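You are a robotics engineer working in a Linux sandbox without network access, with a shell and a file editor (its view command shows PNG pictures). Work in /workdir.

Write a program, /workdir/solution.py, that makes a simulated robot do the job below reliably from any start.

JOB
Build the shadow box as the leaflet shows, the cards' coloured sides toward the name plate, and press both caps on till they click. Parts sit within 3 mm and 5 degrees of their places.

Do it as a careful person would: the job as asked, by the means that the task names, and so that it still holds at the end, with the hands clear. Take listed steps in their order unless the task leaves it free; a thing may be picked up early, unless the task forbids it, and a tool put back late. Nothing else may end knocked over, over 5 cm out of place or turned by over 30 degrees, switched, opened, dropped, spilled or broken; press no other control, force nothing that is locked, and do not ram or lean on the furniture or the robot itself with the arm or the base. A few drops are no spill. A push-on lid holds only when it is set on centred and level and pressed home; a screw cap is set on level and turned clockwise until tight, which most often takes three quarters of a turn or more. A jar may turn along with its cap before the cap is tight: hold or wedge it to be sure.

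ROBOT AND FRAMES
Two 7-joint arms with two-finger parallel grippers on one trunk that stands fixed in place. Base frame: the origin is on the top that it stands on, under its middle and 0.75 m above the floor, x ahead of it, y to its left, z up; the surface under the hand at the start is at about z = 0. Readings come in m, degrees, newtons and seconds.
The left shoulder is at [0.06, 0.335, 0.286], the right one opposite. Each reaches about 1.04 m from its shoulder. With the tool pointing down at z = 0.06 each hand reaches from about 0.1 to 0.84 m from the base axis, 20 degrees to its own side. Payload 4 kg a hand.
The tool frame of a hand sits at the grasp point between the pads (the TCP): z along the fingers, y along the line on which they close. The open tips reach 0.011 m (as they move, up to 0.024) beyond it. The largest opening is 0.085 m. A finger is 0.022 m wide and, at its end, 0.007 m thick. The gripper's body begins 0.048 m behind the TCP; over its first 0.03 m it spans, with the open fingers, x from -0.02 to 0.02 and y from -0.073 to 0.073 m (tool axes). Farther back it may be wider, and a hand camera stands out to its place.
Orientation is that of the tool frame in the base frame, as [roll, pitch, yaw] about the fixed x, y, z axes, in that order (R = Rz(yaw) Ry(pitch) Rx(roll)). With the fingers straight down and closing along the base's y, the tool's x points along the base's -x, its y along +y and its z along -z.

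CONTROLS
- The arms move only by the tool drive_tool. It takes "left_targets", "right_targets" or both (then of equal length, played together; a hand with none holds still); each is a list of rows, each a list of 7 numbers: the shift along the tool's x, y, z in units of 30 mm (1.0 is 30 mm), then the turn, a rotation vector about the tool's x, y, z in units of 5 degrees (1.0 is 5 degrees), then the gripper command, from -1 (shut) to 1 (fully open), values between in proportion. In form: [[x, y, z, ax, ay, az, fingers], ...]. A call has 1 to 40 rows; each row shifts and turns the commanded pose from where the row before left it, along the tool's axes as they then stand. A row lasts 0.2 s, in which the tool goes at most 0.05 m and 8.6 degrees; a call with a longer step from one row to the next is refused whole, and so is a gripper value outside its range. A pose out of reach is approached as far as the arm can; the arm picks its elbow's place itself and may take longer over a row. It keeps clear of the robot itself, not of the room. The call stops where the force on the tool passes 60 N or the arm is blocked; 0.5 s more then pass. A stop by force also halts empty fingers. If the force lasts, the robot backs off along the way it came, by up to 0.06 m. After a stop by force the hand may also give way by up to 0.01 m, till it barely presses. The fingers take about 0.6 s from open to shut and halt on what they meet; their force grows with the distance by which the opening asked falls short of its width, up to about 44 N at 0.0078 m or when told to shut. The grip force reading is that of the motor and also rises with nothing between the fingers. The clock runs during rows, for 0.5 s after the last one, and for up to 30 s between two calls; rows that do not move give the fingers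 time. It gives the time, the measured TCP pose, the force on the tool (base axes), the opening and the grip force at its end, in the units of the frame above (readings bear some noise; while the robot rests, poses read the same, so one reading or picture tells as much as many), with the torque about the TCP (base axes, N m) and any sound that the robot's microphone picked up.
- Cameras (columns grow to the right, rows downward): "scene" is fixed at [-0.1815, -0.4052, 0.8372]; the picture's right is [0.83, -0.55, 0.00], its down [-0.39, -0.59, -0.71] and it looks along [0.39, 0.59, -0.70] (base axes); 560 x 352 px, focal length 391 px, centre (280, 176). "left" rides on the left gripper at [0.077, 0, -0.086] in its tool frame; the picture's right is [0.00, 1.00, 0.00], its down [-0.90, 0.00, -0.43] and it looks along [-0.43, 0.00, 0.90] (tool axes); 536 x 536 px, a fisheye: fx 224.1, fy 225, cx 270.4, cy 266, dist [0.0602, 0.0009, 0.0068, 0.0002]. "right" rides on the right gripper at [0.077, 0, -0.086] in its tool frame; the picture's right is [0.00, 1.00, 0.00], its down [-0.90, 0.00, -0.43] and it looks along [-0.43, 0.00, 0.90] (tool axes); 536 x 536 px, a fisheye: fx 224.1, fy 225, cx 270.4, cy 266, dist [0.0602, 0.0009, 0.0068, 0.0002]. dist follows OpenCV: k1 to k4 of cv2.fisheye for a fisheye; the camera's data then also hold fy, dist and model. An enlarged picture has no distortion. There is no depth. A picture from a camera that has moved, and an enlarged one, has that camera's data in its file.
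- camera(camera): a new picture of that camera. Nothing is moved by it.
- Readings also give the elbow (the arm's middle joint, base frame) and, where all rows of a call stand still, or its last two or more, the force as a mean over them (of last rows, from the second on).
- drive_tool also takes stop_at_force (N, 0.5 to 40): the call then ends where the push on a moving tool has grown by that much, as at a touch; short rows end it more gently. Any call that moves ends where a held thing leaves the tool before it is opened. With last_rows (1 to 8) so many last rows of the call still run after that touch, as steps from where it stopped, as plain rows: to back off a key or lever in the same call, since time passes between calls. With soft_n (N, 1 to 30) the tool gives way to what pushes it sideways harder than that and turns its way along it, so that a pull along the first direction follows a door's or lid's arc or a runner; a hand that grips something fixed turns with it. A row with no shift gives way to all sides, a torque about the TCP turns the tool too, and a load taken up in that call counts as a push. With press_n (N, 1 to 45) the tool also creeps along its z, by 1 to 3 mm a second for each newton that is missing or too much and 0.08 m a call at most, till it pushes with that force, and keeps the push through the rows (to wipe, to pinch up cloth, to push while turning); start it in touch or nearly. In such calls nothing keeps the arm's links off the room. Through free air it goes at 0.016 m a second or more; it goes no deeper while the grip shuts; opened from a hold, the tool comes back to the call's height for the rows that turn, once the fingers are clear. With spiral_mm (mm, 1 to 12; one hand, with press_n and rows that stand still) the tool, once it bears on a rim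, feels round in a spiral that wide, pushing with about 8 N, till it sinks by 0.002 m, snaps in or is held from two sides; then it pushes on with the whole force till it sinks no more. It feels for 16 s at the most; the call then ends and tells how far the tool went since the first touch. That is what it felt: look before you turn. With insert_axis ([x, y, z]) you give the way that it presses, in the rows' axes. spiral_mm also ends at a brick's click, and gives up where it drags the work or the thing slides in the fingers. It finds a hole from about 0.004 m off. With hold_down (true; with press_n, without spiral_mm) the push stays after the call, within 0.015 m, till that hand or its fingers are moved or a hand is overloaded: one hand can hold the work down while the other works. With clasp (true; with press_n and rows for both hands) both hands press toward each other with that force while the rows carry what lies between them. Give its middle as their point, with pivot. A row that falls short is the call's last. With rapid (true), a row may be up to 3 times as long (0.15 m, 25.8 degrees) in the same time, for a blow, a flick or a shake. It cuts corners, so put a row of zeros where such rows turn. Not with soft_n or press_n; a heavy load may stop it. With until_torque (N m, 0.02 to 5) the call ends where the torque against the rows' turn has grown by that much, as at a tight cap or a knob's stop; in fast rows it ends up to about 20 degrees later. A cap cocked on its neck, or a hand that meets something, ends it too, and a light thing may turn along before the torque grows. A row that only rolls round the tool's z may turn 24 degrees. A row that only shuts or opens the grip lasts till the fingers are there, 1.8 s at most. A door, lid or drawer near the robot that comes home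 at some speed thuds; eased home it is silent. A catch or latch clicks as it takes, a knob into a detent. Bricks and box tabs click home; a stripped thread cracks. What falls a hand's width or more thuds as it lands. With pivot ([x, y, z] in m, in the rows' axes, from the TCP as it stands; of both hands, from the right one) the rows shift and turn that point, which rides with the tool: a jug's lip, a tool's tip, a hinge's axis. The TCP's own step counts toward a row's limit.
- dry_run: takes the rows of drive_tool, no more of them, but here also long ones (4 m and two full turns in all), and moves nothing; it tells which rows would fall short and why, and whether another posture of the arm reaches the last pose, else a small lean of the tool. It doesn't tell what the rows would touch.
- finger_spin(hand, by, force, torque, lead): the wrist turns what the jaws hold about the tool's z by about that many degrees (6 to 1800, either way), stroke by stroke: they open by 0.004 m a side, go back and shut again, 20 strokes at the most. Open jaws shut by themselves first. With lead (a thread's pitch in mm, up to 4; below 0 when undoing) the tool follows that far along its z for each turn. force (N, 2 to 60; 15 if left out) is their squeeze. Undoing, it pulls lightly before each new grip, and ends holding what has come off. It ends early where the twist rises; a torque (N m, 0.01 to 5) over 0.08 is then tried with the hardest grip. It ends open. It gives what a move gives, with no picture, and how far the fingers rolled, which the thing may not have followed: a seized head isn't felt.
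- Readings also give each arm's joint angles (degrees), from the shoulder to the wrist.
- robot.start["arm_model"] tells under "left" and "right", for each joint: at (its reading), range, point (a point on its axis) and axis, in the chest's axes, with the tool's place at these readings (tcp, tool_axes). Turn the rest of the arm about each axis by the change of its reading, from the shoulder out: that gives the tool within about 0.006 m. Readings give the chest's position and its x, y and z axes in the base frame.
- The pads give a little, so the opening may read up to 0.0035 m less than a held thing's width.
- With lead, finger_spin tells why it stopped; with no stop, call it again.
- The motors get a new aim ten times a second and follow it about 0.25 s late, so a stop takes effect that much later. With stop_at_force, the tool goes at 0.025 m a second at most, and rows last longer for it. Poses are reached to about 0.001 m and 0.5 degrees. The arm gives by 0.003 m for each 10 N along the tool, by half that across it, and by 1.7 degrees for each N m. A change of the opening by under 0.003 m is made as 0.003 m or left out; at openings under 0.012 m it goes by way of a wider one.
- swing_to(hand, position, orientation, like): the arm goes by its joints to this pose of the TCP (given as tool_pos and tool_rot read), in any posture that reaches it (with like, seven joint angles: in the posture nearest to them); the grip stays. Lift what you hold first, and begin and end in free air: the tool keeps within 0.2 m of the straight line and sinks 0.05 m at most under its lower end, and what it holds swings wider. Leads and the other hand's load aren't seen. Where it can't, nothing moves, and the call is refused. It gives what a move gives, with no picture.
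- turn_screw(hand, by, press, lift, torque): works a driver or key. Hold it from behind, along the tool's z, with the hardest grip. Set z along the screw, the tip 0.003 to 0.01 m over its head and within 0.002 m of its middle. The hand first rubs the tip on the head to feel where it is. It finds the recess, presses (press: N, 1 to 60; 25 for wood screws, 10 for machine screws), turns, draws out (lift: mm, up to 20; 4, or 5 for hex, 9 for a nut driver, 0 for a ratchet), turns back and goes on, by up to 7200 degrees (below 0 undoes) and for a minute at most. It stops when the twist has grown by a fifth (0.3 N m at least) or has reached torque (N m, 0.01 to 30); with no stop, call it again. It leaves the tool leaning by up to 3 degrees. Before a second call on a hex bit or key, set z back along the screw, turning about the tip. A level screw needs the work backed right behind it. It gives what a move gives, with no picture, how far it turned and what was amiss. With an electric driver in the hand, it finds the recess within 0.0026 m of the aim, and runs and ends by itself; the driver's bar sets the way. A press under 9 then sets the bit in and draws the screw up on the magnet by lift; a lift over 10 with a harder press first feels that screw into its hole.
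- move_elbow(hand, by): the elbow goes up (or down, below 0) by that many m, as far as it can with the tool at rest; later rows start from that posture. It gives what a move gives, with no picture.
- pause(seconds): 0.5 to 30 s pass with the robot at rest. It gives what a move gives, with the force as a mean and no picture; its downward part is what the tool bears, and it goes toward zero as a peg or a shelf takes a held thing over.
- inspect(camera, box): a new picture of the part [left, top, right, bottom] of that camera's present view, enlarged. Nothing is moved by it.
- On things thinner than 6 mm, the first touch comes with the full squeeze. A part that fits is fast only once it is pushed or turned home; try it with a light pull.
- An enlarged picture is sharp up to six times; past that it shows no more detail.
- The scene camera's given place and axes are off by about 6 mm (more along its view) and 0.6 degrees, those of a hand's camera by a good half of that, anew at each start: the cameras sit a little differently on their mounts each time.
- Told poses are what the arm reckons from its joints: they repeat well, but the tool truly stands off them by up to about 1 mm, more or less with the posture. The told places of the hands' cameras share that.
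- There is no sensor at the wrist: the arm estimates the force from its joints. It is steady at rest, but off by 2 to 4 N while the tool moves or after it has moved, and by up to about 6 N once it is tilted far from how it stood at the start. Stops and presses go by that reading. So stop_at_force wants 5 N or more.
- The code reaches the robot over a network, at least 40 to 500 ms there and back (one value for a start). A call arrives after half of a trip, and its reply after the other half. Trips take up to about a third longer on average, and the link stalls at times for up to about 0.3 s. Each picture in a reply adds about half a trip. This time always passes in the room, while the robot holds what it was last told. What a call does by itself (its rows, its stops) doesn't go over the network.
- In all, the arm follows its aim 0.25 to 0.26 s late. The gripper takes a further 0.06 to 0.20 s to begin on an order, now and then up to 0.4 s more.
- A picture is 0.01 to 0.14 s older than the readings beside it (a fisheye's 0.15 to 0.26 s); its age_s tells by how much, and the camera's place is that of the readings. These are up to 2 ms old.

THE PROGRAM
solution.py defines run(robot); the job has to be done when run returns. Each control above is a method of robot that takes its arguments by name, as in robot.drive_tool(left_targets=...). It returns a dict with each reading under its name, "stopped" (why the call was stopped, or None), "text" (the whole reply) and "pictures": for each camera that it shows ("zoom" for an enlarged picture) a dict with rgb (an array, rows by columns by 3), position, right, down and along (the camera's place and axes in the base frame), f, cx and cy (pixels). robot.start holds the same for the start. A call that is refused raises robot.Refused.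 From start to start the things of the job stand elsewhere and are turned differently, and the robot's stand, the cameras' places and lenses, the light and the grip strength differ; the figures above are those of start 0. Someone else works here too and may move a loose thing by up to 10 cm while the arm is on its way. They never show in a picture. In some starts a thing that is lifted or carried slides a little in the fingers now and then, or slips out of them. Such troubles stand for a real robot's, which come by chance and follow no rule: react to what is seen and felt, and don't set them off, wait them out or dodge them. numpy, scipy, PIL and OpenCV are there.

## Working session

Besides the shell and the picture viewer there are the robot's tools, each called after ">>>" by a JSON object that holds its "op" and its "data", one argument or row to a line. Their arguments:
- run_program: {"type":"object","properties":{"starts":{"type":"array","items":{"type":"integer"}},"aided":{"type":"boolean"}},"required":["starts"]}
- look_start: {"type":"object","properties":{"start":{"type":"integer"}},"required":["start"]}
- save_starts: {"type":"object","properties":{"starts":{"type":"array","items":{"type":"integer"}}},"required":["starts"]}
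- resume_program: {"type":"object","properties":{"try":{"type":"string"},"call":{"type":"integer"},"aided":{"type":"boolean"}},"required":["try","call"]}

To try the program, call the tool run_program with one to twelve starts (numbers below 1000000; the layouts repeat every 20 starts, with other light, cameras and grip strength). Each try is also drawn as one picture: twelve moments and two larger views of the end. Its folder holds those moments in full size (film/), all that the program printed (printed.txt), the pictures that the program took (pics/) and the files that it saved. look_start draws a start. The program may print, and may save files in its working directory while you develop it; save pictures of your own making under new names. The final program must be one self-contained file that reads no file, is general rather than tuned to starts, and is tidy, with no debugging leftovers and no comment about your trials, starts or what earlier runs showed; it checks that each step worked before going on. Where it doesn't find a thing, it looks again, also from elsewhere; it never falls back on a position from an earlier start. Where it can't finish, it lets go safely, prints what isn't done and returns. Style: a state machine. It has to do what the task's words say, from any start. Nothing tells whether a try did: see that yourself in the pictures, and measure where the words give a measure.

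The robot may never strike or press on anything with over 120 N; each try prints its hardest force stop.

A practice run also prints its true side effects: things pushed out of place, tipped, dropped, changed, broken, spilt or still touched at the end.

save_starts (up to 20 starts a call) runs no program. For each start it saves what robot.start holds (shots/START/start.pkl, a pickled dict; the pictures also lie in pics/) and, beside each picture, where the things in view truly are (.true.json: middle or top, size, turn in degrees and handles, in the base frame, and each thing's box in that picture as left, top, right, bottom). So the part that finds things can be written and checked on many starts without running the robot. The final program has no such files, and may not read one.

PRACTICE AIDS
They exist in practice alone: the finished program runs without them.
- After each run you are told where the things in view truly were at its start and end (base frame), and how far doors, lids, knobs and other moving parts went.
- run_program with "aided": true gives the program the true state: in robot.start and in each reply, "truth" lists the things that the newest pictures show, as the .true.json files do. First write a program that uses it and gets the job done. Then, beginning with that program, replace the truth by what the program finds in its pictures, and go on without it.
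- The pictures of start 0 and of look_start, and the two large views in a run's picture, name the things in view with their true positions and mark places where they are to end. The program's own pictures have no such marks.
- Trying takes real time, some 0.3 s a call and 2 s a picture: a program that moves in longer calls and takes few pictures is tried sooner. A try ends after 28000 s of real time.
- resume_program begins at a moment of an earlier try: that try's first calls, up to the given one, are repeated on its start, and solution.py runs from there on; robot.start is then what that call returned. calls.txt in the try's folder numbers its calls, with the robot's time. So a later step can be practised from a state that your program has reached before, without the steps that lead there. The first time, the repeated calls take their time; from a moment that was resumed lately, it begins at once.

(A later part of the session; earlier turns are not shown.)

```bash
cd /workdir; cat src/60_job.py
```

```text
# ------------------------------------------------------------------ the job

TABLE = (0.05, 0.6, -0.6, 0.65)
PATIENCE = 8
LOOKOUTS = [(0.3, -0.27), (0.27, 0.0), (0.32, 0.3), (0.3, -0.45), (0.3, 0.5)]


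class Job:
    """The state machine. Each state is a method that gives the next state, or raises Trouble."""

    def __init__(self, robot):
        self.robot, self.room, readings = robot, Room(), dict(robot.start)
        self.hands = left, right = [Hand(robot, side, readings, self.room) for side in ("left", "right")]
        left.other, right.other = right, left
        self.cards, self.roof = [Card(name) for name in CARD_NAMES], Roof()
        self.caps = first, second = Cap("first cap"), Cap("second cap")
        first.twin, second.twin = second, first
        self.frame = self.stand = self.plan = None
        self.stand_places = {}
        self.at_seat = False

    @property
    def open_parts(self):
        return [part for part in (*self.cards, self.roof, *self.caps) if not part.fitted]

    @property
    def part(self):
        return self.open_parts[0]

    @property
    def target(self):
        return self.frame @ self.plan.seat

    @property
    def holding(self):
        return self.part.held is not None and self.plan.hand.gap > self.part.width / 2

    def run(self):
        state = self.next_part
        while state is not None:
            try:
                step(state)
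                state = state()
            except (Trouble, self.robot.Refused) as trouble:
                note(traceback.format_exc())
                state = self.setback(trouble, self.draw_back if self.holding else self.look_again)
        self.wind_up()

    def setback(self, reason, remedy):
        """Gives the state that mends a failed step, or None once the part has failed too often."""
        print(f"{self.part.name}: {reason}")
        self.part.troubles += 1
        return remedy if self.part.troubles <= PATIENCE else None

    def next_part(self):
        if not self.open_parts:
            return None
        if self.frame is None:
            return self.find_frame
        if not all(hand.calibrated for hand in self.hands):
            return self.calibrate
        if self.part.pose is None:
            return {Card: self.find_cards, Roof: self.find_roof, Cap: self.find_caps}[type(self.part)]
        return self.reach

    # Finding things

    def watch(self, spot, distance, sight=-Z, spread=25 * DEG):
        """Brings a hand to where its camera sees a spot, that of the spot's side if it can. Gives the hand, or None."""
        for hand in self.hands[::1 if spot[1] > 0.15 else -1]:
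            hand.other.park()
            with contextlib.suppress(Trouble):
                hand.visit(hand.vantages(spot, distance, sight, spread))
                return hand
        return None

    def overviews(self, first):
        """Brings a hand to one lookout after another, beginning with the nearest to y = first. Yields the hand and the spot."""
        for x, y in sorted(LOOKOUTS, key=lambda spot: abs(spot[1] - first)):
            spot = np.array([x, y, 0.0])
            hand = self.watch(spot, 0.5)
            if hand is not None:
                yield hand, spot

    def find_frame(self):
        for hand, _ in self.overviews(0.0):
            for _, guess in search(hand.look(), FRAME_LAYERS, np.arange(0, 360, 4) * DEG, TABLE, count=3):
                seen = lock_frame(hand.look(apply(guess, FRAME_BOX * [1.15, 1.15, 1])), guess, (0, np.pi))
                if seen is not None:
                    self.frame = levelled(seen, 0)
                    return self.next_part
        raise Trouble("the frame is nowhere to be seen")

    def calibrate(self):
        """Looks at the frame from several sides, and finds from that how the camera sits on the hand."""
        hand = min(self.hands, key=lambda hand: (hand.calibrated, hand.parked))
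        hand.other.park()
        tools, sightings = [], []
        for sight in ((0, 0, -1), (0.3, 0, -1), (-0.15, 0.3, -1), (-0.15, -0.3, -1)):
            places = hand.vantages(self.frame[:3, 3] + WALL_TOP * Z, 0.27, np.array(sight), 15 * DEG)
            places.sort(key=lambda T: sum(apart(T, tool)[1] < 65 * DEG for tool in tools))
            with contextlib.suppress(Trouble):
                hand.visit(places)
                seen = lock_frame(hand.look(apply(self.frame, FRAME_BOX)), self.frame)
                if seen is not None:
                    tools.append(hand.tool)
                    sightings.append(inv(hand.tool @ hand.camera) @ seen)
                    hand.camera, self.frame = solve_mount(hand.told_camera, self.frame, tools, sightings)
        if len(tools) < 3:
            return self.setback(f"the {hand.side} camera doesn't see the frame well", self.find_frame)
        hand.calibrated = True
        return self.next_part

    def stand_guesses(self, cards):
        """Where the stand may be: first where it was seen last, then wherever a lookout shows its like."""
        if self.stand is not None:
            yield self.stand
        places = [self.stand_places[card] for card in cards if card in self.stand_places]
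        layers = stand_layers(places or np.arange(-3, 4) * STAND_PITCH)
        for hand, _ in self.overviews(0.3):
            hits = search(hand.look(), layers, np.arange(0, 360, 2) * DEG, TABLE, count=40)
            _, guess = max(hits, key=lambda hit: (apart(hit[1], self.frame)[0] > 0.16, hit[0]))
            view = hand.look(apply(raised(guess, STAND_TOP), STAND_BOX * 1.25))
            yaws = yaw_of(guess) + np.arange(-8, 9) * DEG
            yield raised(search(view, layers, yaws, around(guess, 0.2), cell=2 * MM)[0][1], STAND_TOP)

    def survey(self, stand):
        """Looks at the stand from two sides, and closely at each card on it. Gives what `read_card` tells of each."""
        views, readings = [], []
        for lean in (0.22, -0.22):
            hand = self.watch(stand[:3, 3], 0.28, lean * stand[:3, 1] - Z, 12 * DEG)
            if hand is None:
                return []
            views.append(hand.look(apply(stand, STAND_BOX)))
        for T in standing_cards(views, stand):
            close = hand.look([T[:3, 3]])
            facings = [read_card([close] + views, T @ turn(Z, yaw), 3 * MM) for yaw in (0, np.pi)]
            readings.append({name: min((facing[name] for facing in facings), key=lambda reading: reading[0]) for name in CARD_NAMES})
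            note("edge", untwist(inv(stand) @ T) * S6, np.array([m for m, _ in readings[-1].values()]))
        return readings

    def find_cards(self):
        """Finds the cards that are left on the stand: their places, their colours and the way they face."""
        cards = [card for card in self.cards if not card.fitted]
        for stand in self.stand_guesses(cards):
            readings = [[reading[card.colour] for card in cards] for reading in self.survey(stand)]
            misses = np.reshape([miss + 0.5 * (off_stand(T) > MM) for row in readings for miss, T in row], (-1, len(cards)))
            found = {cards[column]: readings[row][column][1]
                     for row, column in zip(*linear_sum_assignment(np.minimum(misses, 3))) if misses[row, column] < 3}
            if cards[0] in found:
                for card in cards:
                    card.pose = found.get(card)
                self.stand, self.stand_places = stand, {card: (inv(stand) @ T)[1, 3] for card, T in found.items()}
                self.room.parts_end = max(stand[0, 3] + 0.15, self.frame[0, 3] + 0.1)
                return self.reach
        raise Trouble("it isn't on the stand")

    def seek_roof(self, rest, first):
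        """The pose of the roof, which rests at about that height."""
        for hand, _ in self.overviews(first):
            for _, guess in search(hand.look(), roof_layers(rest), np.arange(0, 180, 4) * DEG, TABLE, count=3):
                guess = raised(guess, rest)
                seen = lock_roof(hand.look(apply(guess, ROOF_RIM * 1.3)), guess)
                if seen is not None:
                    return seen
        raise Trouble("the roof is nowhere to be seen")

    def find_roof(self):
        self.roof.pose = self.seek_roof(ROOF_REST, -0.3)
        return self.reach

    def find_roofed_frame(self):
        seen = levelled(self.seek_roof(WALL_TOP, self.frame[1, 3]), 0)
        self.frame = min((seen, seen @ turn(Z, np.pi)), key=lambda T: apart(T, self.frame)[1])
        return self.next_part

    def find_caps(self):
        caps = [cap for cap in self.caps if not cap.fitted]
        for hand, middle in self.overviews(-0.3):
            view = hand.look(middle + box_corners((-0.22, -0.26, 0), (0.22, 0.26, 0)))
            spots = [T[:3, 3] for score, T in search(view, CAP_LAYERS, [0], TABLE, count=8, cell=1.5 * MM)
                     if score > 0.22 and not covered(view, self.frame, T[:3, 3])]
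            board = lock_board(view, shift(*spots[0])) if spots else None
            found = []
            for spot in spots[:4]:
                if len(found) < len(caps) and all(np.linalg.norm((T[:3, 3] - spot)[:2]) > 15 * MM for T in found):
                    hand = self.watch(spot, 0.3, spread=35 * DEG)
                    T = hand and lock_cap(hand.look(spot + 2.4 * CAP_BOX * [1, 1, 0.4]), spot, 0.0 if board is None else yaw_of(board))
                    found += [] if T is None else [T]
            note('caps', [untwist(T) * S6 for T in found])
            for cap, T in itertools.zip_longest(caps, sorted(found, key=tilt_of)):
                cap.pose, cap.clutter = T, np.zeros((0, 3)) if board is None else apply(board, board_outline(Z)[:, :3])
            if found:
                return self.reach
        raise Trouble("it is nowhere to be seen")

    # Bringing a part to the frame

    def reach(self):
        """Brings a hand over the next part, in a posture from which it can carry the part all the way."""
        part = self.part
        self.room.parts_end = max(self.room.parts_end, part.pose[0, 3] + 0.04)
        for plan in make_plans(self.hands, part, self.frame):
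            hand = plan.hand
            hand.other.park()
            hand.opening = part.opening
            with contextlib.suppress(Trouble):
                hand.travel(part.lift(part.approach + 0.02) @ part.pose @ plan.grip, plan.joints)
                if hand.in_reach(plan.route(self.frame)):
                    self.plan = plan
                    return self.pick
            note('refused')
            part.refused.add(plan.key)
        raise Trouble("no hand can carry it to its place")

    def pick(self):
        part, plan, hand = self.part, self.plan, self.plan.hand
        hand.set_opening(part.opening)
        planned, part.pose = part.pose, part.seen_near(hand, part.pose)
        if part.pose is None:
            raise Trouble("it isn't where it was")
        if apart(planned, part.pose)[0] > 6 * MM:
            return self.setback("it lies a little off", self.reach)
        grasp = part.pose @ plan.grip
        hand.settle(part.lift(part.approach) @ grasp, [(0, 0, finger_reach(0))])
        if hand.move(part.lift(-part.approach) @ hand.aim, speed=0.02, stop_at_force=8):
            if apart(hand.tool, grasp)[0] > 3.5 * MM:
                part.refused.add(plan.key)
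                raise Trouble("something is in the fingers' way")
            hand.go(part.lift(1.5 * MM) @ hand.aim)
        held = inv(hand.tool) @ part.pose
        hand.set_opening(0)
        note('gap', hand.gap)
        if not part.width / 2 < hand.gap < part.width + 2 * MM:
            raise Trouble("the fingers missed it")
        part.grasped = part.held = held
        hand.go(part.lift(0.03) @ hand.aim, speed=0.06, rest=0)
        hand.go(plan.over(part.pose, part.up) @ inv(held), rest=0)
        return self.carry

    def carry(self):
        plan, hand = self.plan, self.plan.hand
        hand.go(*plan.way(hand.aim @ inv(plan.grip), plan.hover(self.frame) @ inv(self.part.held) @ inv(plan.grip)))
        return self.line_up

    def line_up(self):
        """Measures the frame and the part in the fingers afresh, and brings the part right over its seat."""
        part, plan, hand = self.part, self.plan, self.plan.hand
        if not self.holding:
            raise Trouble("it has slipped out")
        frame = part.frame_seen(hand, self.frame, plan.seat)
        if frame is None:
            return self.setback("the frame isn't where it was", self.follow_frame)
        self.frame = frame
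        held = part.seen_in(hand)
        if held is None:
            raise Trouble("it doesn't show in the fingers")
        part.held, self.at_seat = held, True
        hand.go(plan.over(self.target) @ inv(held), speed=0.1, rest=0)
        return {Card: self.insert_card, Roof: self.lay_roof, Cap: self.set_cap}[type(part)]

    # Fitting it

    def lower_to(self, height, speed, force=7):
        """Lowers the held part till it is that far above its seat, or till it touches. Gives how far short it stays."""
        hand = self.plan.hand

        def short():
            return (hand.tool @ self.part.held)[2, 3] - self.target[2, 3] - height

        hand.move(raised(hand.aim, -short()), speed=speed, stop_at_force=force)
        note('short', short() * 1e3)
        if not self.holding:
            raise Trouble("it has slipped out")
        return short()

    def swung(self):
        """Whether the part has turned in the fingers, as it does when it catches on something."""
        before, now = self.part.held, self.part.seen_lowered(self.plan.hand)
        if now is not None and apart(before, now)[1] > 2.5 * DEG:
            self.part.held = now
        return now is None or self.part.held is now

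    def insert_card(self):
        """Lowers the card into the mouth of its slot, then all the way. One that keeps catching is tried a little aside."""
        card, hand, mouth = self.part, self.plan.hand, WALL_TOP - FLOOR
        aside = shift(x=(0, 0, MM, -MM)[card.catches % 4])
        hand.settle(raised(self.target @ aside, mouth + 10 * MM) @ inv(card.held), apply(card.held, CARD_CORNERS[::2]))
        if self.lower_to(mouth - 14 * MM, 0.025) > 3 * MM or self.swung():
            card.catches += 1
            raise Trouble("it catches on the mouth of its slot")
        if all(self.lower_to(self.plan.let_go_height + 1.5 * MM, 0.1, force) > 12 * MM for force in (7, 12)):
            raise Trouble("it sticks in its slot")
        return self.let_go

    def lay_roof(self):
        roof, hand = self.part, self.plan.hand
        holes = [(x, 0, 0) for x in (-PIN_X, PIN_X)]
        hand.settle(raised(self.target, PIN_TOP - WALL_TOP + 8 * MM) @ inv(roof.held), apply(roof.held, holes))
        if self.lower_to(1 * MM, 0.015) > 3 * MM or self.swung():
            raise Trouble("it catches on a pin")
        return self.let_go

    def set_cap(self):
        cap, hand = self.part, self.plan.hand
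        hand.heard = hand.other.heard = ""
        hand.settle(raised(self.target, PIN_TOP - ROOF_TOP + 8 * MM) @ inv(cap.held), [cap.held[:3, 3]])
        tips = apply(inv(cap.held), [(x, 0, finger_reach(cap.width)) for x in (-11 * MM, 11 * MM)])
        height = max(2.5 * MM, 1.5 * MM - tips[:, 2].min())
        if self.lower_to(height, 0.01) > 2 * MM:
            hand.press(6, 1 * MM, spiral_mm=4, insert_axis=(-Z @ hand.aim[:3, :3]).tolist())
            if self.lower_to(height, 0.01) > 2 * MM:
                raise Trouble("it catches on its pin")
        return self.let_go

    def let_go(self):
        part, hand = self.part, self.plan.hand
        hand.set_opening(part.loose)
        part.held = None
        hand.go(raised(hand.aim, 0.05))
        hand.set_opening(part.opening)
        return self.check_seat

    def check_seat(self):
        """Looks whether the part sits in its place, from elsewhere if need be. One that sits awry is taken up again."""
        part, self.at_seat = self.part, False
        seen = part.seen_placed(self.plan.hand, self.target)
        for distance in (0.2, 0.26):
            if seen is None:
                hand = self.watch(self.target[:3, 3], distance, spread=35 * DEG)
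                seen = hand and part.seen_placed(hand, self.target)
        if seen is None:
            raise Trouble("it isn't in its place")
        if not part.sits(seen, self.target):
            part.pose, part.opening = seen, part.loose
            return self.setback("it sits awry", self.reach)
        if isinstance(part, Cap):
            return self.press_cap
        part.fitted = True
        return self.next_part

    def press_cap(self):
        """Presses the cap home with the shut fingertips, harder and harder till it clicks."""
        cap, crown, self.at_seat = self.part, apply(self.target, CAP_HEIGHT * Z), True
        choices = []
        for hand, heading, lean in itertools.product(self.hands, np.arange(12) * 30 * DEG, np.array([0, 10, -10]) * DEG):
            T = tips_at(crown, heading, lean)
            strain = hand.strain([raised(T, 0.05), T], hand.obstacles(False))[0]
            choices.append((strain + 3 * abs(lean) + hand.parked + 0.1 * apart(hand.aim, T)[1], hand, T))
        _, hand, T = min(choices, key=lambda choice: choice[0])
        hand.other.park()
        hand.opening = 0.0
        hand.travel(raised(T, 0.03))
        seen = cap.seen_near(hand, self.target)
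        if seen is None or not cap.sits(seen, self.target):
            raise Trouble("it isn't on its pin")
        T[:2, 3] += seen[:2, 3] - self.target[:2, 3]
        for force in (15, 25, 35):
            hand.settle(raised(T, 8 * MM), [(0, 0, finger_reach(0))])
            hand.move(raised(hand.aim, -10 * MM), speed=0.01, stop_at_force=6)
            hand.press(force, 12 * MM)
            note('press', force, hand.heard)
            if "snap" in hand.heard + hand.other.heard:
                hand.go(raised(T, 0.03))
                cap.twin.seats = [seat for seat in cap.twin.seats if seat[0, 3] * self.plan.seat[0, 3] < 0]
                cap.fitted, cap.pose, self.at_seat = True, None, False
                return self.next_part
        raise Trouble("it doesn't click")

    # Recovering and ending

    def lift_clear(self):
        hand = self.plan.hand
        lowest = apply(hand.aim @ self.part.held, self.part.corners)[:, 2].min()
        hand.go(raised(hand.aim, max(0.0, CARRY_HEIGHT - lowest)), speed=0.08)

    def draw_back(self):
        """Lifts the held part clear, to try again. Every fourth time it is put back, to be taken afresh."""
        if self.part.troubles % 4 == 0:
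            self.put_back()
            return self.look_again
        self.lift_clear()
        return self.carry

    def look_again(self):
        """With nothing in the fingers: takes the hands up and forgets where the part was."""
        part = self.part
        part.pose = part.held = None
        for hand in self.hands:
            if hand.opening < part.loose:
                hand.set_opening(part.loose)
            hand.rise()
        return self.check_seat if self.at_seat else self.next_part

    def follow_frame(self):
        """Finds the frame anew. A card leaves the camera its view; the roof or a cap is put back first."""
        if isinstance(self.part, Card):
            seen = lock_frame(self.plan.hand.look(), self.frame)
            self.frame = self.frame if seen is None else levelled(seen, 0)
            return self.carry
        self.put_back()
        return self.find_roofed_frame if self.roof.fitted else self.find_frame

    def put_back(self):
        part, plan, hand = self.part, self.plan, self.plan.hand
        self.lift_clear()
        hand.go(*plan.way(hand.aim @ inv(plan.grip), plan.over(part.pose, part.up) @ inv(part.held) @ inv(plan.grip), back=True))
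        hand.move(part.lift(MM) @ part.pose @ inv(part.held), speed=0.1, stop_at_force=7)
        hand.set_opening(part.opening)
        part.held, self.at_seat = None, False

    def wind_up(self):
        """Sets down what is still held, takes the hands clear and tells what is left undone."""
        if self.open_parts and self.holding:
            with contextlib.suppress(Trouble, self.robot.Refused):
                self.put_back()
        for hand in self.hands:
            with contextlib.suppress(self.robot.Refused):
                if self.open_parts:
                    hand.set_opening(max(hand.opening, self.part.opening))
                hand.rise()
        if self.open_parts:
            print("Not fitted:", ", ".join(part.name for part in self.open_parts))
        else:
            print("The shadow box is built, and both caps have clicked.")


def run(robot):
    Job(robot).run()
```

```bash
cd /workdir; cat src/10_geometry.py src/20_view.py src/30_edges.py src/40_parts.py
```

```text
import contextlib
import itertools

import cv2
import numpy as np
from scipy import ndimage
from scipy.optimize import least_squares, linear_sum_assignment
from scipy.spatial.transform import Rotation

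MM = 0.001
DEG = np.pi / 180
X, Y, Z = np.eye(3)


# ------------------------------------------------------------------ geometry

def pose(rotation=None, position=(0, 0, 0)):
    T = np.eye(4)
    if rotation is not None:
        T[:3, :3] = rotation
    T[:3, 3] = position
    return T


def shift(x=0.0, y=0.0, z=0.0):
    return pose(None, (x, y, z))


def turn(axis, angle):
    return pose(cv2.Rodrigues(np.asarray(axis, float) * angle)[0])


def twist(v):
    """The pose made of a shift v[:3] and a rotation vector v[3:]."""
    return pose(cv2.Rodrigues(np.asarray(v[3:], float))[0], v[:3])


def untwist(T):
    return np.r_[T[:3, 3], Rotation.from_matrix(T[:3, :3]).as_rotvec()]


def inv(T):
    return pose(T[:3, :3].T, -T[:3, :3].T @ T[:3, 3])


def apply(T, points):
    return np.asarray(points, float) @ T[:3, :3].T + T[:3, 3]


def flat(x, y, z, yaw):
    return shift(x, y, z) @ turn(Z, yaw)


def yaw_of(T):
    return np.arctan2(T[1, 0], T[0, 0])


def tilt_of(T):
    return np.arccos(np.clip(T[2, 2], -1, 1))


def levelled(T, z):
    return flat(T[0, 3], T[1, 3], z, yaw_of(T))


def raised(T, height):
    return shift(z=height) @ T


def at_height(T, z):
    return raised(T, z - T[2, 3])


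def apart(A, B):
    """Distance and angle between two poses."""
    v = untwist(inv(A) @ B)
    return np.linalg.norm(v[:3]), np.linalg.norm(v[3:])


def between(start, goal, step, turn_step):
    """Evenly spaced poses on the straight way from start to goal, goal included."""
    distance, angle = apart(start, goal)
    count = int(max(1, np.ceil(distance / step), np.ceil(angle / turn_step)))
    v = untwist(inv(start) @ goal)
    return [start @ twist(v * (i + 1) / count) for i in range(count)]


def wrap(angle):
    return (angle + np.pi) % (2 * np.pi) - np.pi


def unit(v):
    return v / (np.linalg.norm(v, axis=-1, keepdims=True) + 1e-12)


def box_corners(low, high):
    return np.array([[x, y, z] for x in (low[0], high[0]) for y in (low[1], high[1]) for z in (low[2], high[2])])


FINGERS_DOWN = turn(X, np.pi)


# ------------------------------------------------------------------ pictures

class View:
    """A picture and the camera that took it. For a hand's camera, `tool` and `gap` tell where the fingers are."""

    def __init__(self, picture, camera=None, tool=None, gap=0.0):
        rgb = np.asarray(picture["rgb"], np.float32)
        self.image = np.dstack([rgb, rgb.min(2)])
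        axes = np.column_stack([picture["right"], picture["down"], picture["along"]])
        self.pose = pose(Rotation.from_matrix(axes).as_matrix(), picture["position"]) if camera is None else camera
        self.tool, self.gap = tool, gap
        self.focal = np.array([picture["f"], picture.get("fy", picture["f"])])
        self.centre = np.array([picture["cx"], picture["cy"]]) - 0.5
        self.dist = picture.get("dist")
        self.size = np.array(rgb.shape[1::-1])

    @property
    def eye(self):
        return self.pose[:3, 3]

    def pixels(self, local):
        """Pixels of points given in the camera's axes."""
        if self.dist is None:
            return self.centre + self.focal * local[..., :2] / np.maximum(local[..., 2:], 1e-4)
        radius = np.linalg.norm(local[..., :2], axis=-1, keepdims=True) + 1e-12
        angle = np.arctan2(radius, local[..., 2:])
        bent = angle * (1 + sum(k * angle ** (2 * i + 2) for i, k in enumerate(self.dist)))
        return self.centre + self.focal * local[..., :2] * bent / radius

    def directions(self, pixels):
        """Rays through pixels, in the camera's axes."""
        plane = (np.asarray(pixels, float) - self.centre) / self.focal
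        if self.dist is None:
            return unit(np.concatenate([plane, np.ones_like(plane[..., :1])], -1))
        bent = np.linalg.norm(plane, axis=-1, keepdims=True) + 1e-12
        angle = bent
        for _ in range(12):
            angle = (angle + bent / (1 + sum(k * angle ** (2 * i + 2) for i, k in enumerate(self.dist)))) / 2
        return np.concatenate([plane / bent * np.sin(angle), np.cos(angle)], -1)

    def project(self, points):
        return self.pixels(apply(inv(self.pose), points))

    def on_level(self, pixels, z):
        """Where the rays through pixels meet the height z."""
        rays = self.directions(pixels) @ self.pose[:3, :3].T
        return self.eye + rays * (z - self.eye[2]) / np.minimum(rays[..., 2:], -1e-3)

    def inside(self, pixels, margin=1):
        return np.all((pixels >= margin) & (pixels <= self.size - 1 - margin), axis=-1)

    def sample(self, pixels, image=None):
        image = self.image if image is None else image
        where = [pixels[..., 1], pixels[..., 0]]
        if image.ndim == 2:
            return ndimage.map_coordinates(image, where, order=1, mode="nearest")
        return np.stack([self.sample(pixels, image[..., c]) for c in range(image.shape[2])], -1)

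    def colours(self, points):
        return self.sample(self.project(points))[..., :3]

    def shows(self, points):
        """Which points lie within the picture and not behind the hand's own fingers."""
        local = apply(inv(self.pose), points)
        seen = self.inside(self.pixels(local), 3) & (unit(local)[..., 2] > (0.1 if self.dist is None else 0.45))
        if self.tool is not None:
            eye, points = apply(inv(self.tool), self.eye), apply(inv(self.tool), points)
            share = (eye[0] - 13 * MM) / np.maximum(eye[0] - points[..., 0], 1e-6)
            crossing = eye + (points - eye) * np.minimum(share, 10)[..., None]
            behind_tips = finger_reach(self.gap) + 3 * MM - crossing[..., 2]
            sideways = np.abs(crossing[..., 1])
            beside = sideways > self.gap / 2 + 10 * MM + 0.8 * behind_tips
            through = 1.3 * sideways < self.gap / 2 + 0.15 * np.maximum(behind_tips - 40 * MM, 0)
            seen &= (share > 1) | (behind_tips < 0) | beside | (through & (behind_tips < 74 * MM))
        return seen

    def tones(self):
        """Maps of what the picture's pixels look like, measured against the table's grey."""
        rgb = cv2.GaussianBlur(self.image[..., :3], (0, 0), 0.7)
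        brightness = rgb.mean(2)
        plain = (np.ptp(rgb, axis=2) < 0.3 * brightness) & (brightness > 70) & (rgb.max(2) < 250)
        grey = np.median(rgb[plain], 0) if plain.mean() > 0.02 else np.full(3, 170.0)
        red, green, blue = np.moveaxis(rgb / grey, 2, 0) + 0.02
        level = (red + green + blue) / 3
        yellowish = ramp(green / red, 0.62, 0.70) * ramp(green / red, 1.08, 1.0) * ramp(level, 0.2, 0.35)
        vivid = ramp(1 - np.minimum(np.minimum(red, green), blue) / np.maximum(np.maximum(red, green), blue), 0.14, 0.28)
        white = self.image[..., 3] / grey.mean()
        return {"dark": ramp(level, 0.75, 0.6) * (1 - vivid),
                "pale": ramp(level, 0.6, 0.75) * (1 - vivid),
                "vivid": vivid * ramp(level, 0.1, 0.25),
                "wood": yellowish * ramp(blue / red, 0.86, 0.74),
                "gold": ramp(green / red, 0.62, 0.70) * ramp(green / red, 1.2, 1.1) * ramp(blue / green, 0.72, 0.54),
                "line": ramp(cv2.morphologyEx(white, cv2.MORPH_TOPHAT, np.ones((5, 5))), 0.05, 0.35)}


def ramp(value, zero, one):
    return np.clip((value - zero) / (one - zero), 0, 1)


def finger_reach(gap):
    """How far the fingertips stand beyond the TCP at an opening."""
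    return 24 * MM - 13 * MM * (gap / 0.085) ** 2


def around(T, half):
    return T[0, 3] - half, T[0, 3] + half, T[1, 3] - half, T[1, 3] + half


def search(view, layers, yaws, area, count=1, cell=2.5 * MM):
    """The best places for a thing that stands level, as (score, pose) pairs.

    Each layer is (height, tone, weight, rectangles); a rectangle is (x0, x1, y0, y1) in the thing's axes. The score is
    the weighted mean of the tones over the rectangles.
    """
    tones = view.tones()
    xs, ys = np.arange(area[0], area[1], cell), np.arange(area[2], area[3], cell)
    grid = np.stack(np.meshgrid(xs, ys), -1)
    half = int(max(np.hypot(max(map(abs, r[:2])), max(map(abs, r[2:]))) for layer in layers for r in layer[3]) / cell) + 2
    fine = (np.arange(3 * (2 * half + 1)) - 3 * half - 1) * cell / 3
    plans = []
    for z, tone, weight, rectangles in layers:
        points = np.dstack([grid, np.full(grid.shape[:2], z)])
        plan = np.where(view.shows(points), view.sample(view.project(points), tones[tone]), 0.25)
        stencil = sum(np.outer((fine >= y0) & (fine <= y1), (fine >= x0) & (fine <= x1)) for x0, x1, y0, y1 in rectangles)
        stencil = cv2.resize((stencil > 0).astype(np.float32), (2 * half + 1,) * 2, interpolation=cv2.INTER_AREA)
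        plans.append((plan.astype(np.float32), stencil * weight / stencil.sum()))
    best, best_yaw = np.full(grid.shape[:2], -np.inf), np.zeros(grid.shape[:2])
    for yaw in yaws:
        spin = cv2.getRotationMatrix2D((half, half), -np.degrees(yaw), 1)
        score = sum(cv2.filter2D(plan, -1, cv2.warpAffine(stencil, spin, stencil.shape), borderType=cv2.BORDER_CONSTANT)
                    for plan, stencil in plans)
        best_yaw[score > best] = yaw
        best = np.maximum(best, score)
    found = []
    for _ in range(count):
        row, column = np.unravel_index(best.argmax(), best.shape)
        found.append((best[row, column], flat(xs[column], ys[row], 0, best_yaw[row, column])))
        best[np.linalg.norm(grid - grid[row, column], axis=-1) < 14 * MM] = -np.inf
    return found


# ------------------------------------------------------------------ fitting outlines to pictures

# Colour steps across an edge, as weights on red, green, blue and the least of the three.
DARKER = np.array([-1.0, -1.0, -1.0, 0.0]) / 3
BLUER = np.array([0.0, 0.0, 1.0, 0.0])
LESS_WARM = np.array([-0.7, -0.3, 1.0, 0.0])
LESS_WHITE = np.array([0.0, 0.0, 0.0, -1.0])
ANY_STEP = np.zeros(4)


def edge(start, end, outward, step, spacing=3 * MM, trim=1 * MM):
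    """Points on a straight edge, as rows of place, tangent, outward direction and the colour step outward."""
    start, end = np.array(start, float), np.array(end, float)
    length = np.linalg.norm(end - start)
    count = max(2, int((length - 2 * trim) / spacing) + 1)
    places = start + np.outer(np.linspace(trim, length - trim, count), unit(end - start))
    return np.hstack([places, np.tile(np.r_[unit(end - start), outward, step], (count, 1))])


def ring(centre, radius, step, count=20):
    """Points on a level circle, in the form that `edge` gives."""
    angle = np.arange(count) * 2 * np.pi / count
    outward = np.column_stack([np.cos(angle), np.sin(angle), 0 * angle])
    return np.hstack([centre + radius * outward, np.cross(Z, outward), outward, np.tile(step, (count, 1))])


def box_outline(low, high, eye, step, spacing, trim=1 * MM):
    """The silhouette of a box, in the form that `edge` gives."""
    bounds, axes, edges = np.array([low, high], float), np.eye(3), []
    for along, (i, j) in itertools.product(range(3), itertools.product((0, 1), repeat=2)):
        a, b = (along + 1) % 3, (along + 2) % 3
        normals = (2 * i - 1) * axes[a], (2 * j - 1) * axes[b]
        start = bounds[0, along] * axes[along] + bounds[i, a] * axes[a] + bounds[j, b] * axes[b]
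        facing = [normal @ (eye - start) > 0 for normal in normals]
        length = bounds[1, along] - bounds[0, along]
        if facing[0] != facing[1]:
            edges.append(edge(start, start + length * axes[along], normals[facing.index(False)], step,
                              min(spacing, length / 40), min(trim, length / 4)))
    return np.vstack(edges)


def find_edges(view, T, edges, reach, least=2.5):
    """Searches across each edge point, up to `reach` metres.

    Gives the pixels found, the edges' normals in the picture, the metres that a pixel spans there, and a mask.
    """
    places, along, outward = apply(T, edges[:, :3]), edges[:, 3:6] @ T[:3, :3].T, edges[:, 6:9] @ T[:3, :3].T
    across = unit(np.cross(along, places - view.eye))
    across *= np.where(np.sum(across * outward, -1) < 0, -1, 1)[:, None]
    pixels = view.project(places)
    tangent = unit(view.project(places + 0.1 * MM * along) - pixels)
    normal = tangent[:, ::-1] * [1, -1]
    zoom = np.sum((view.project(places + 0.1 * MM * across) - pixels) * normal, -1) / (0.1 * MM)
    normal *= np.sign(zoom)[:, None]
    span = np.clip(reach * np.abs(zoom), 1.5, 40)
    steps = np.arange(-np.ceil(span.max()) - 4, np.ceil(span.max()) + 4.1, 0.5)
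    line = pixels[:, None] + steps[:, None] * normal[:, None]
    profile = np.mean([view.sample(line + side * tangent[:, None]) for side in (-1.5, 0, 1.5)], 0)
    slope = 2 * ndimage.gaussian_filter1d(profile, 1.8, axis=1, order=1)
    signed = np.any(edges[:, 9:] != 0, axis=1)[:, None]
    strength = np.where(signed, np.einsum("nsc,nc->ns", slope, edges[:, 9:]), np.sqrt(np.mean(slope ** 2, -1)))
    left, middle, right = strength[:, :-2], strength[:, 1:-1], strength[:, 2:]
    offset = steps[1:-1] / span[:, None]
    merit = np.where((middle >= left) & (middle > right) & (np.abs(offset) <= 1), middle * (1 - 0.5 * offset ** 2), 0)
    rows, best = np.arange(len(edges)), merit.argmax(1)
    a, b, c = left[rows, best], middle[rows, best], right[rows, best]
    peak = steps[best + 1] + 0.25 * np.clip((a - c) / np.minimum(a - 2 * b + c, -1e-6), -1, 1)
    found = pixels + peak[:, None] * normal
    return found, normal, 1 / np.maximum(np.abs(zoom), 1), (merit[rows, best] > least) & view.inside(found, 3)


def refine(view, outline, start, slack, reaches, hidden, least):
    """One fit of `fit_outline`."""
    slack = np.array(slack, float)
    free = np.flatnonzero(slack)
    change, share = np.zeros(6), 0.0
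    for reach in np.array(reaches) * MM:
        T = start @ twist(change)
        edges = outline(apply(inv(T), view.eye))
        places = apply(T, edges[:, :3])
        edges = edges[view.shows(places) & (True if hidden is None else ~hidden(view, places))]
        if len(edges) < 8:
            return T, 0.0
        found, normal, scale, good = find_edges(view, T, edges, reach, least)
        if good.sum() < 8:
            return T, 0.0

        def misses(v):
            return (np.sum((view.project(apply(start @ twist(v), edges[:, :3])) - found) * normal, -1) * scale)[good]

        tolerance = np.maximum(reach / 4, 0.4 * scale[good])
        for _ in range(5):
            miss = misses(change)
            jacobian = np.column_stack([(misses(change + 1e-5 * np.eye(6)[i]) - miss) / 1e-5 for i in free])
            weight = 1 / (1 + (miss / tolerance) ** 2) / (3 * tolerance) ** 2
            normal_matrix = jacobian.T @ (jacobian * weight[:, None]) + np.diag(slack[free] ** -2)
            change[free] -= np.linalg.solve(normal_matrix, jacobian.T @ (weight * miss) + change[free] / slack[free] ** 2)
        share = np.sum(np.abs(misses(change)) < 2 * tolerance) / len(edges)
    return start @ twist(change), share


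def fit_outline(view, outline, starts, slack, reaches, hidden=None, least=2.5):
    """Moves a thing from each of the starts till its outline lies on the picture's edges, and keeps the best fit.

    outline(eye) gives the edges seen from a place in the thing's axes. slack is the expected error of a start along
    and about its own axes, 0 where it is known. reaches tells how many mm are searched in each round.
    hidden(view, points) marks points that can't be seen.
    Gives the pose and the share of its visible outline that was found where it belongs.
    """
    return max((refine(view, outline, start, slack, reaches, hidden, least) for start in starts), key=lambda fit: fit[1])


def nudged(T, axes=(X, Y)):
    """A pose and its neighbours along the axes, as starts for a fit."""
    return [T] + [shift(*step * axis) @ T for axis in axes for step in (-4 * MM, 4 * MM)]


# ------------------------------------------------------------------ the frame
# Its axes: x across the walls, y from the name plate to the back, the origin on the table between the pins.

WALL_TOP, FLOOR, PIN_TOP = 126.5 * MM, 15.4 * MM, 142.5 * MM
WALL_OUT, WALL_END, APRON = 98 * MM, 72 * MM, 94.1 * MM
RIB_IN, RIB_OUT, RIB_HALF, RIB_END = 74.6 * MM, 80.8 * MM, 6.42 * MM, 70.85 * MM
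SLOT_PITCH, PIN_X = 19 * MM, 89.5 * MM
RIB_SPANS = [(max(y - RIB_HALF, -RIB_END), min(y + RIB_HALF, RIB_END)) for y in (np.arange(8) - 3.5) * SLOT_PITCH]
RIB_SPANS[0], RIB_SPANS[-1] = (-RIB_END, RIB_SPANS[0][1]), (RIB_SPANS[-1][0], RIB_END)
FRAME_BOX = box_corners((-0.106, -0.082, 0.11), (0.106, 0.082, 0.14))
FRAME_LAYERS = [
    (WALL_TOP, "dark", 0.35, [(-0.096, -0.084, -0.07, 0.07), (0.084, 0.096, -0.07, 0.07)]),
    (WALL_TOP, "wood", 0.45, [(x - 0.003, x + 0.003, *span) for x in (-0.0777, 0.0777) for span in RIB_SPANS]),
    (WALL_TOP, "wood", -0.3, [(x - 0.003, x + 0.003, y - 0.002, y + 0.002)
                              for x in (-0.079, 0.079) for y in (np.arange(7) - 3) * SLOT_PITCH]),
    (FLOOR, "wood", 0.2, [(-0.042, 0.042, -0.09, -0.073)])]


def frame_outline(eye):
    edges = []
    for side in (-1, 1):
        x = side * X
        if side * eye[0] < WALL_OUT:
            edges += [edge((side * WALL_OUT, end * 0.02, WALL_TOP), (side * WALL_OUT, end * 0.07, WALL_TOP), x, ANY_STEP, 5 * MM)
                      for end in (-1, 1)]
        edges += [edge((side * 0.083, end * WALL_END, WALL_TOP), (side * 0.097, end * WALL_END, WALL_TOP), end * Y, ANY_STEP)
                  for end in (-1, 1) if end * eye[1] < WALL_END]
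        inner, outer = side * RIB_IN, side * RIB_OUT
        for near, far in RIB_SPANS:
            edges += [edge((outer, near, WALL_TOP), (outer, far, WALL_TOP), x, DARKER, 4 * MM, 2 * MM),
                      edge((inner, near, WALL_TOP), (inner, far, WALL_TOP), -x, DARKER, 8 * MM, 3 * MM),
                      edge((inner, near, WALL_TOP), (outer, near, WALL_TOP), -Y, DARKER, trim=2 * MM),
                      edge((inner, far, WALL_TOP), (outer, far, WALL_TOP), Y, DARKER, trim=2 * MM)]
        edges.append(ring(np.array([side * PIN_X, 0, PIN_TOP]), 2 * MM, DARKER, 8))
    return np.vstack(edges)


def covered(view, frame, point):
    """Whether the frame stands on the line of sight to a point."""
    local = apply(inv(frame), np.linspace(point, view.eye, 60))
    return bool(np.any(np.all(np.abs(local) < (WALL_OUT + 0.01, APRON + 0.005, PIN_TOP + 0.015), axis=1)))


def slot_pose(index):
    """Where the middle of a card's top edge belongs; slot 0 is at the back."""
    return shift(y=(3 - index) * SLOT_PITCH, z=FLOOR + CARD_HEIGHT)


def lock_frame(view, guess, spins=(0,)):
    """The frame's pose with all six freedoms, from a guess that may be a rib's width off; None where no frame fits."""
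    def fit(starts):
        return fit_outline(view, frame_outline, starts, [8 * MM] * 3 + [0.6 * DEG] * 2 + [3 * DEG], (5, 3, 1.5, 0.8, 0.5))

    T, share = fit([guess])
    if share < 0.88:
        yaws = yaw_of(guess) + np.add.outer(spins, np.arange(-12, 13, 2) * DEG).ravel()
        T, share = fit([guess] + [T for _, T in search(view, FRAME_LAYERS, yaws, around(guess, 0.16), 3, 2 * MM)])
    return T if share > 0.55 else None


def solve_mount(told, frame, tools, sightings):
    """The camera's pose on the tool and the frame's pose that agree best with the frame's poses as the camera saw them."""
    top = shift(z=WALL_TOP)

    def unpack(v):
        return told @ twist(v[:6]), frame @ flat(v[6], v[7], 0, v[8])

    def misses(v):
        camera, placed = unpack(v)
        seen = [untwist(inv(placed @ top) @ tool @ camera @ sighting @ top) / np.repeat([0.5 * MM, 0.1 * DEG], 3)
                for tool, sighting in zip(tools, sightings)]
        return np.concatenate(seen + [v[:6] / np.repeat([4 * MM, 0.4 * DEG], 3)])

    return unpack(least_squares(misses, np.zeros(9), x_scale=MM).x)
```

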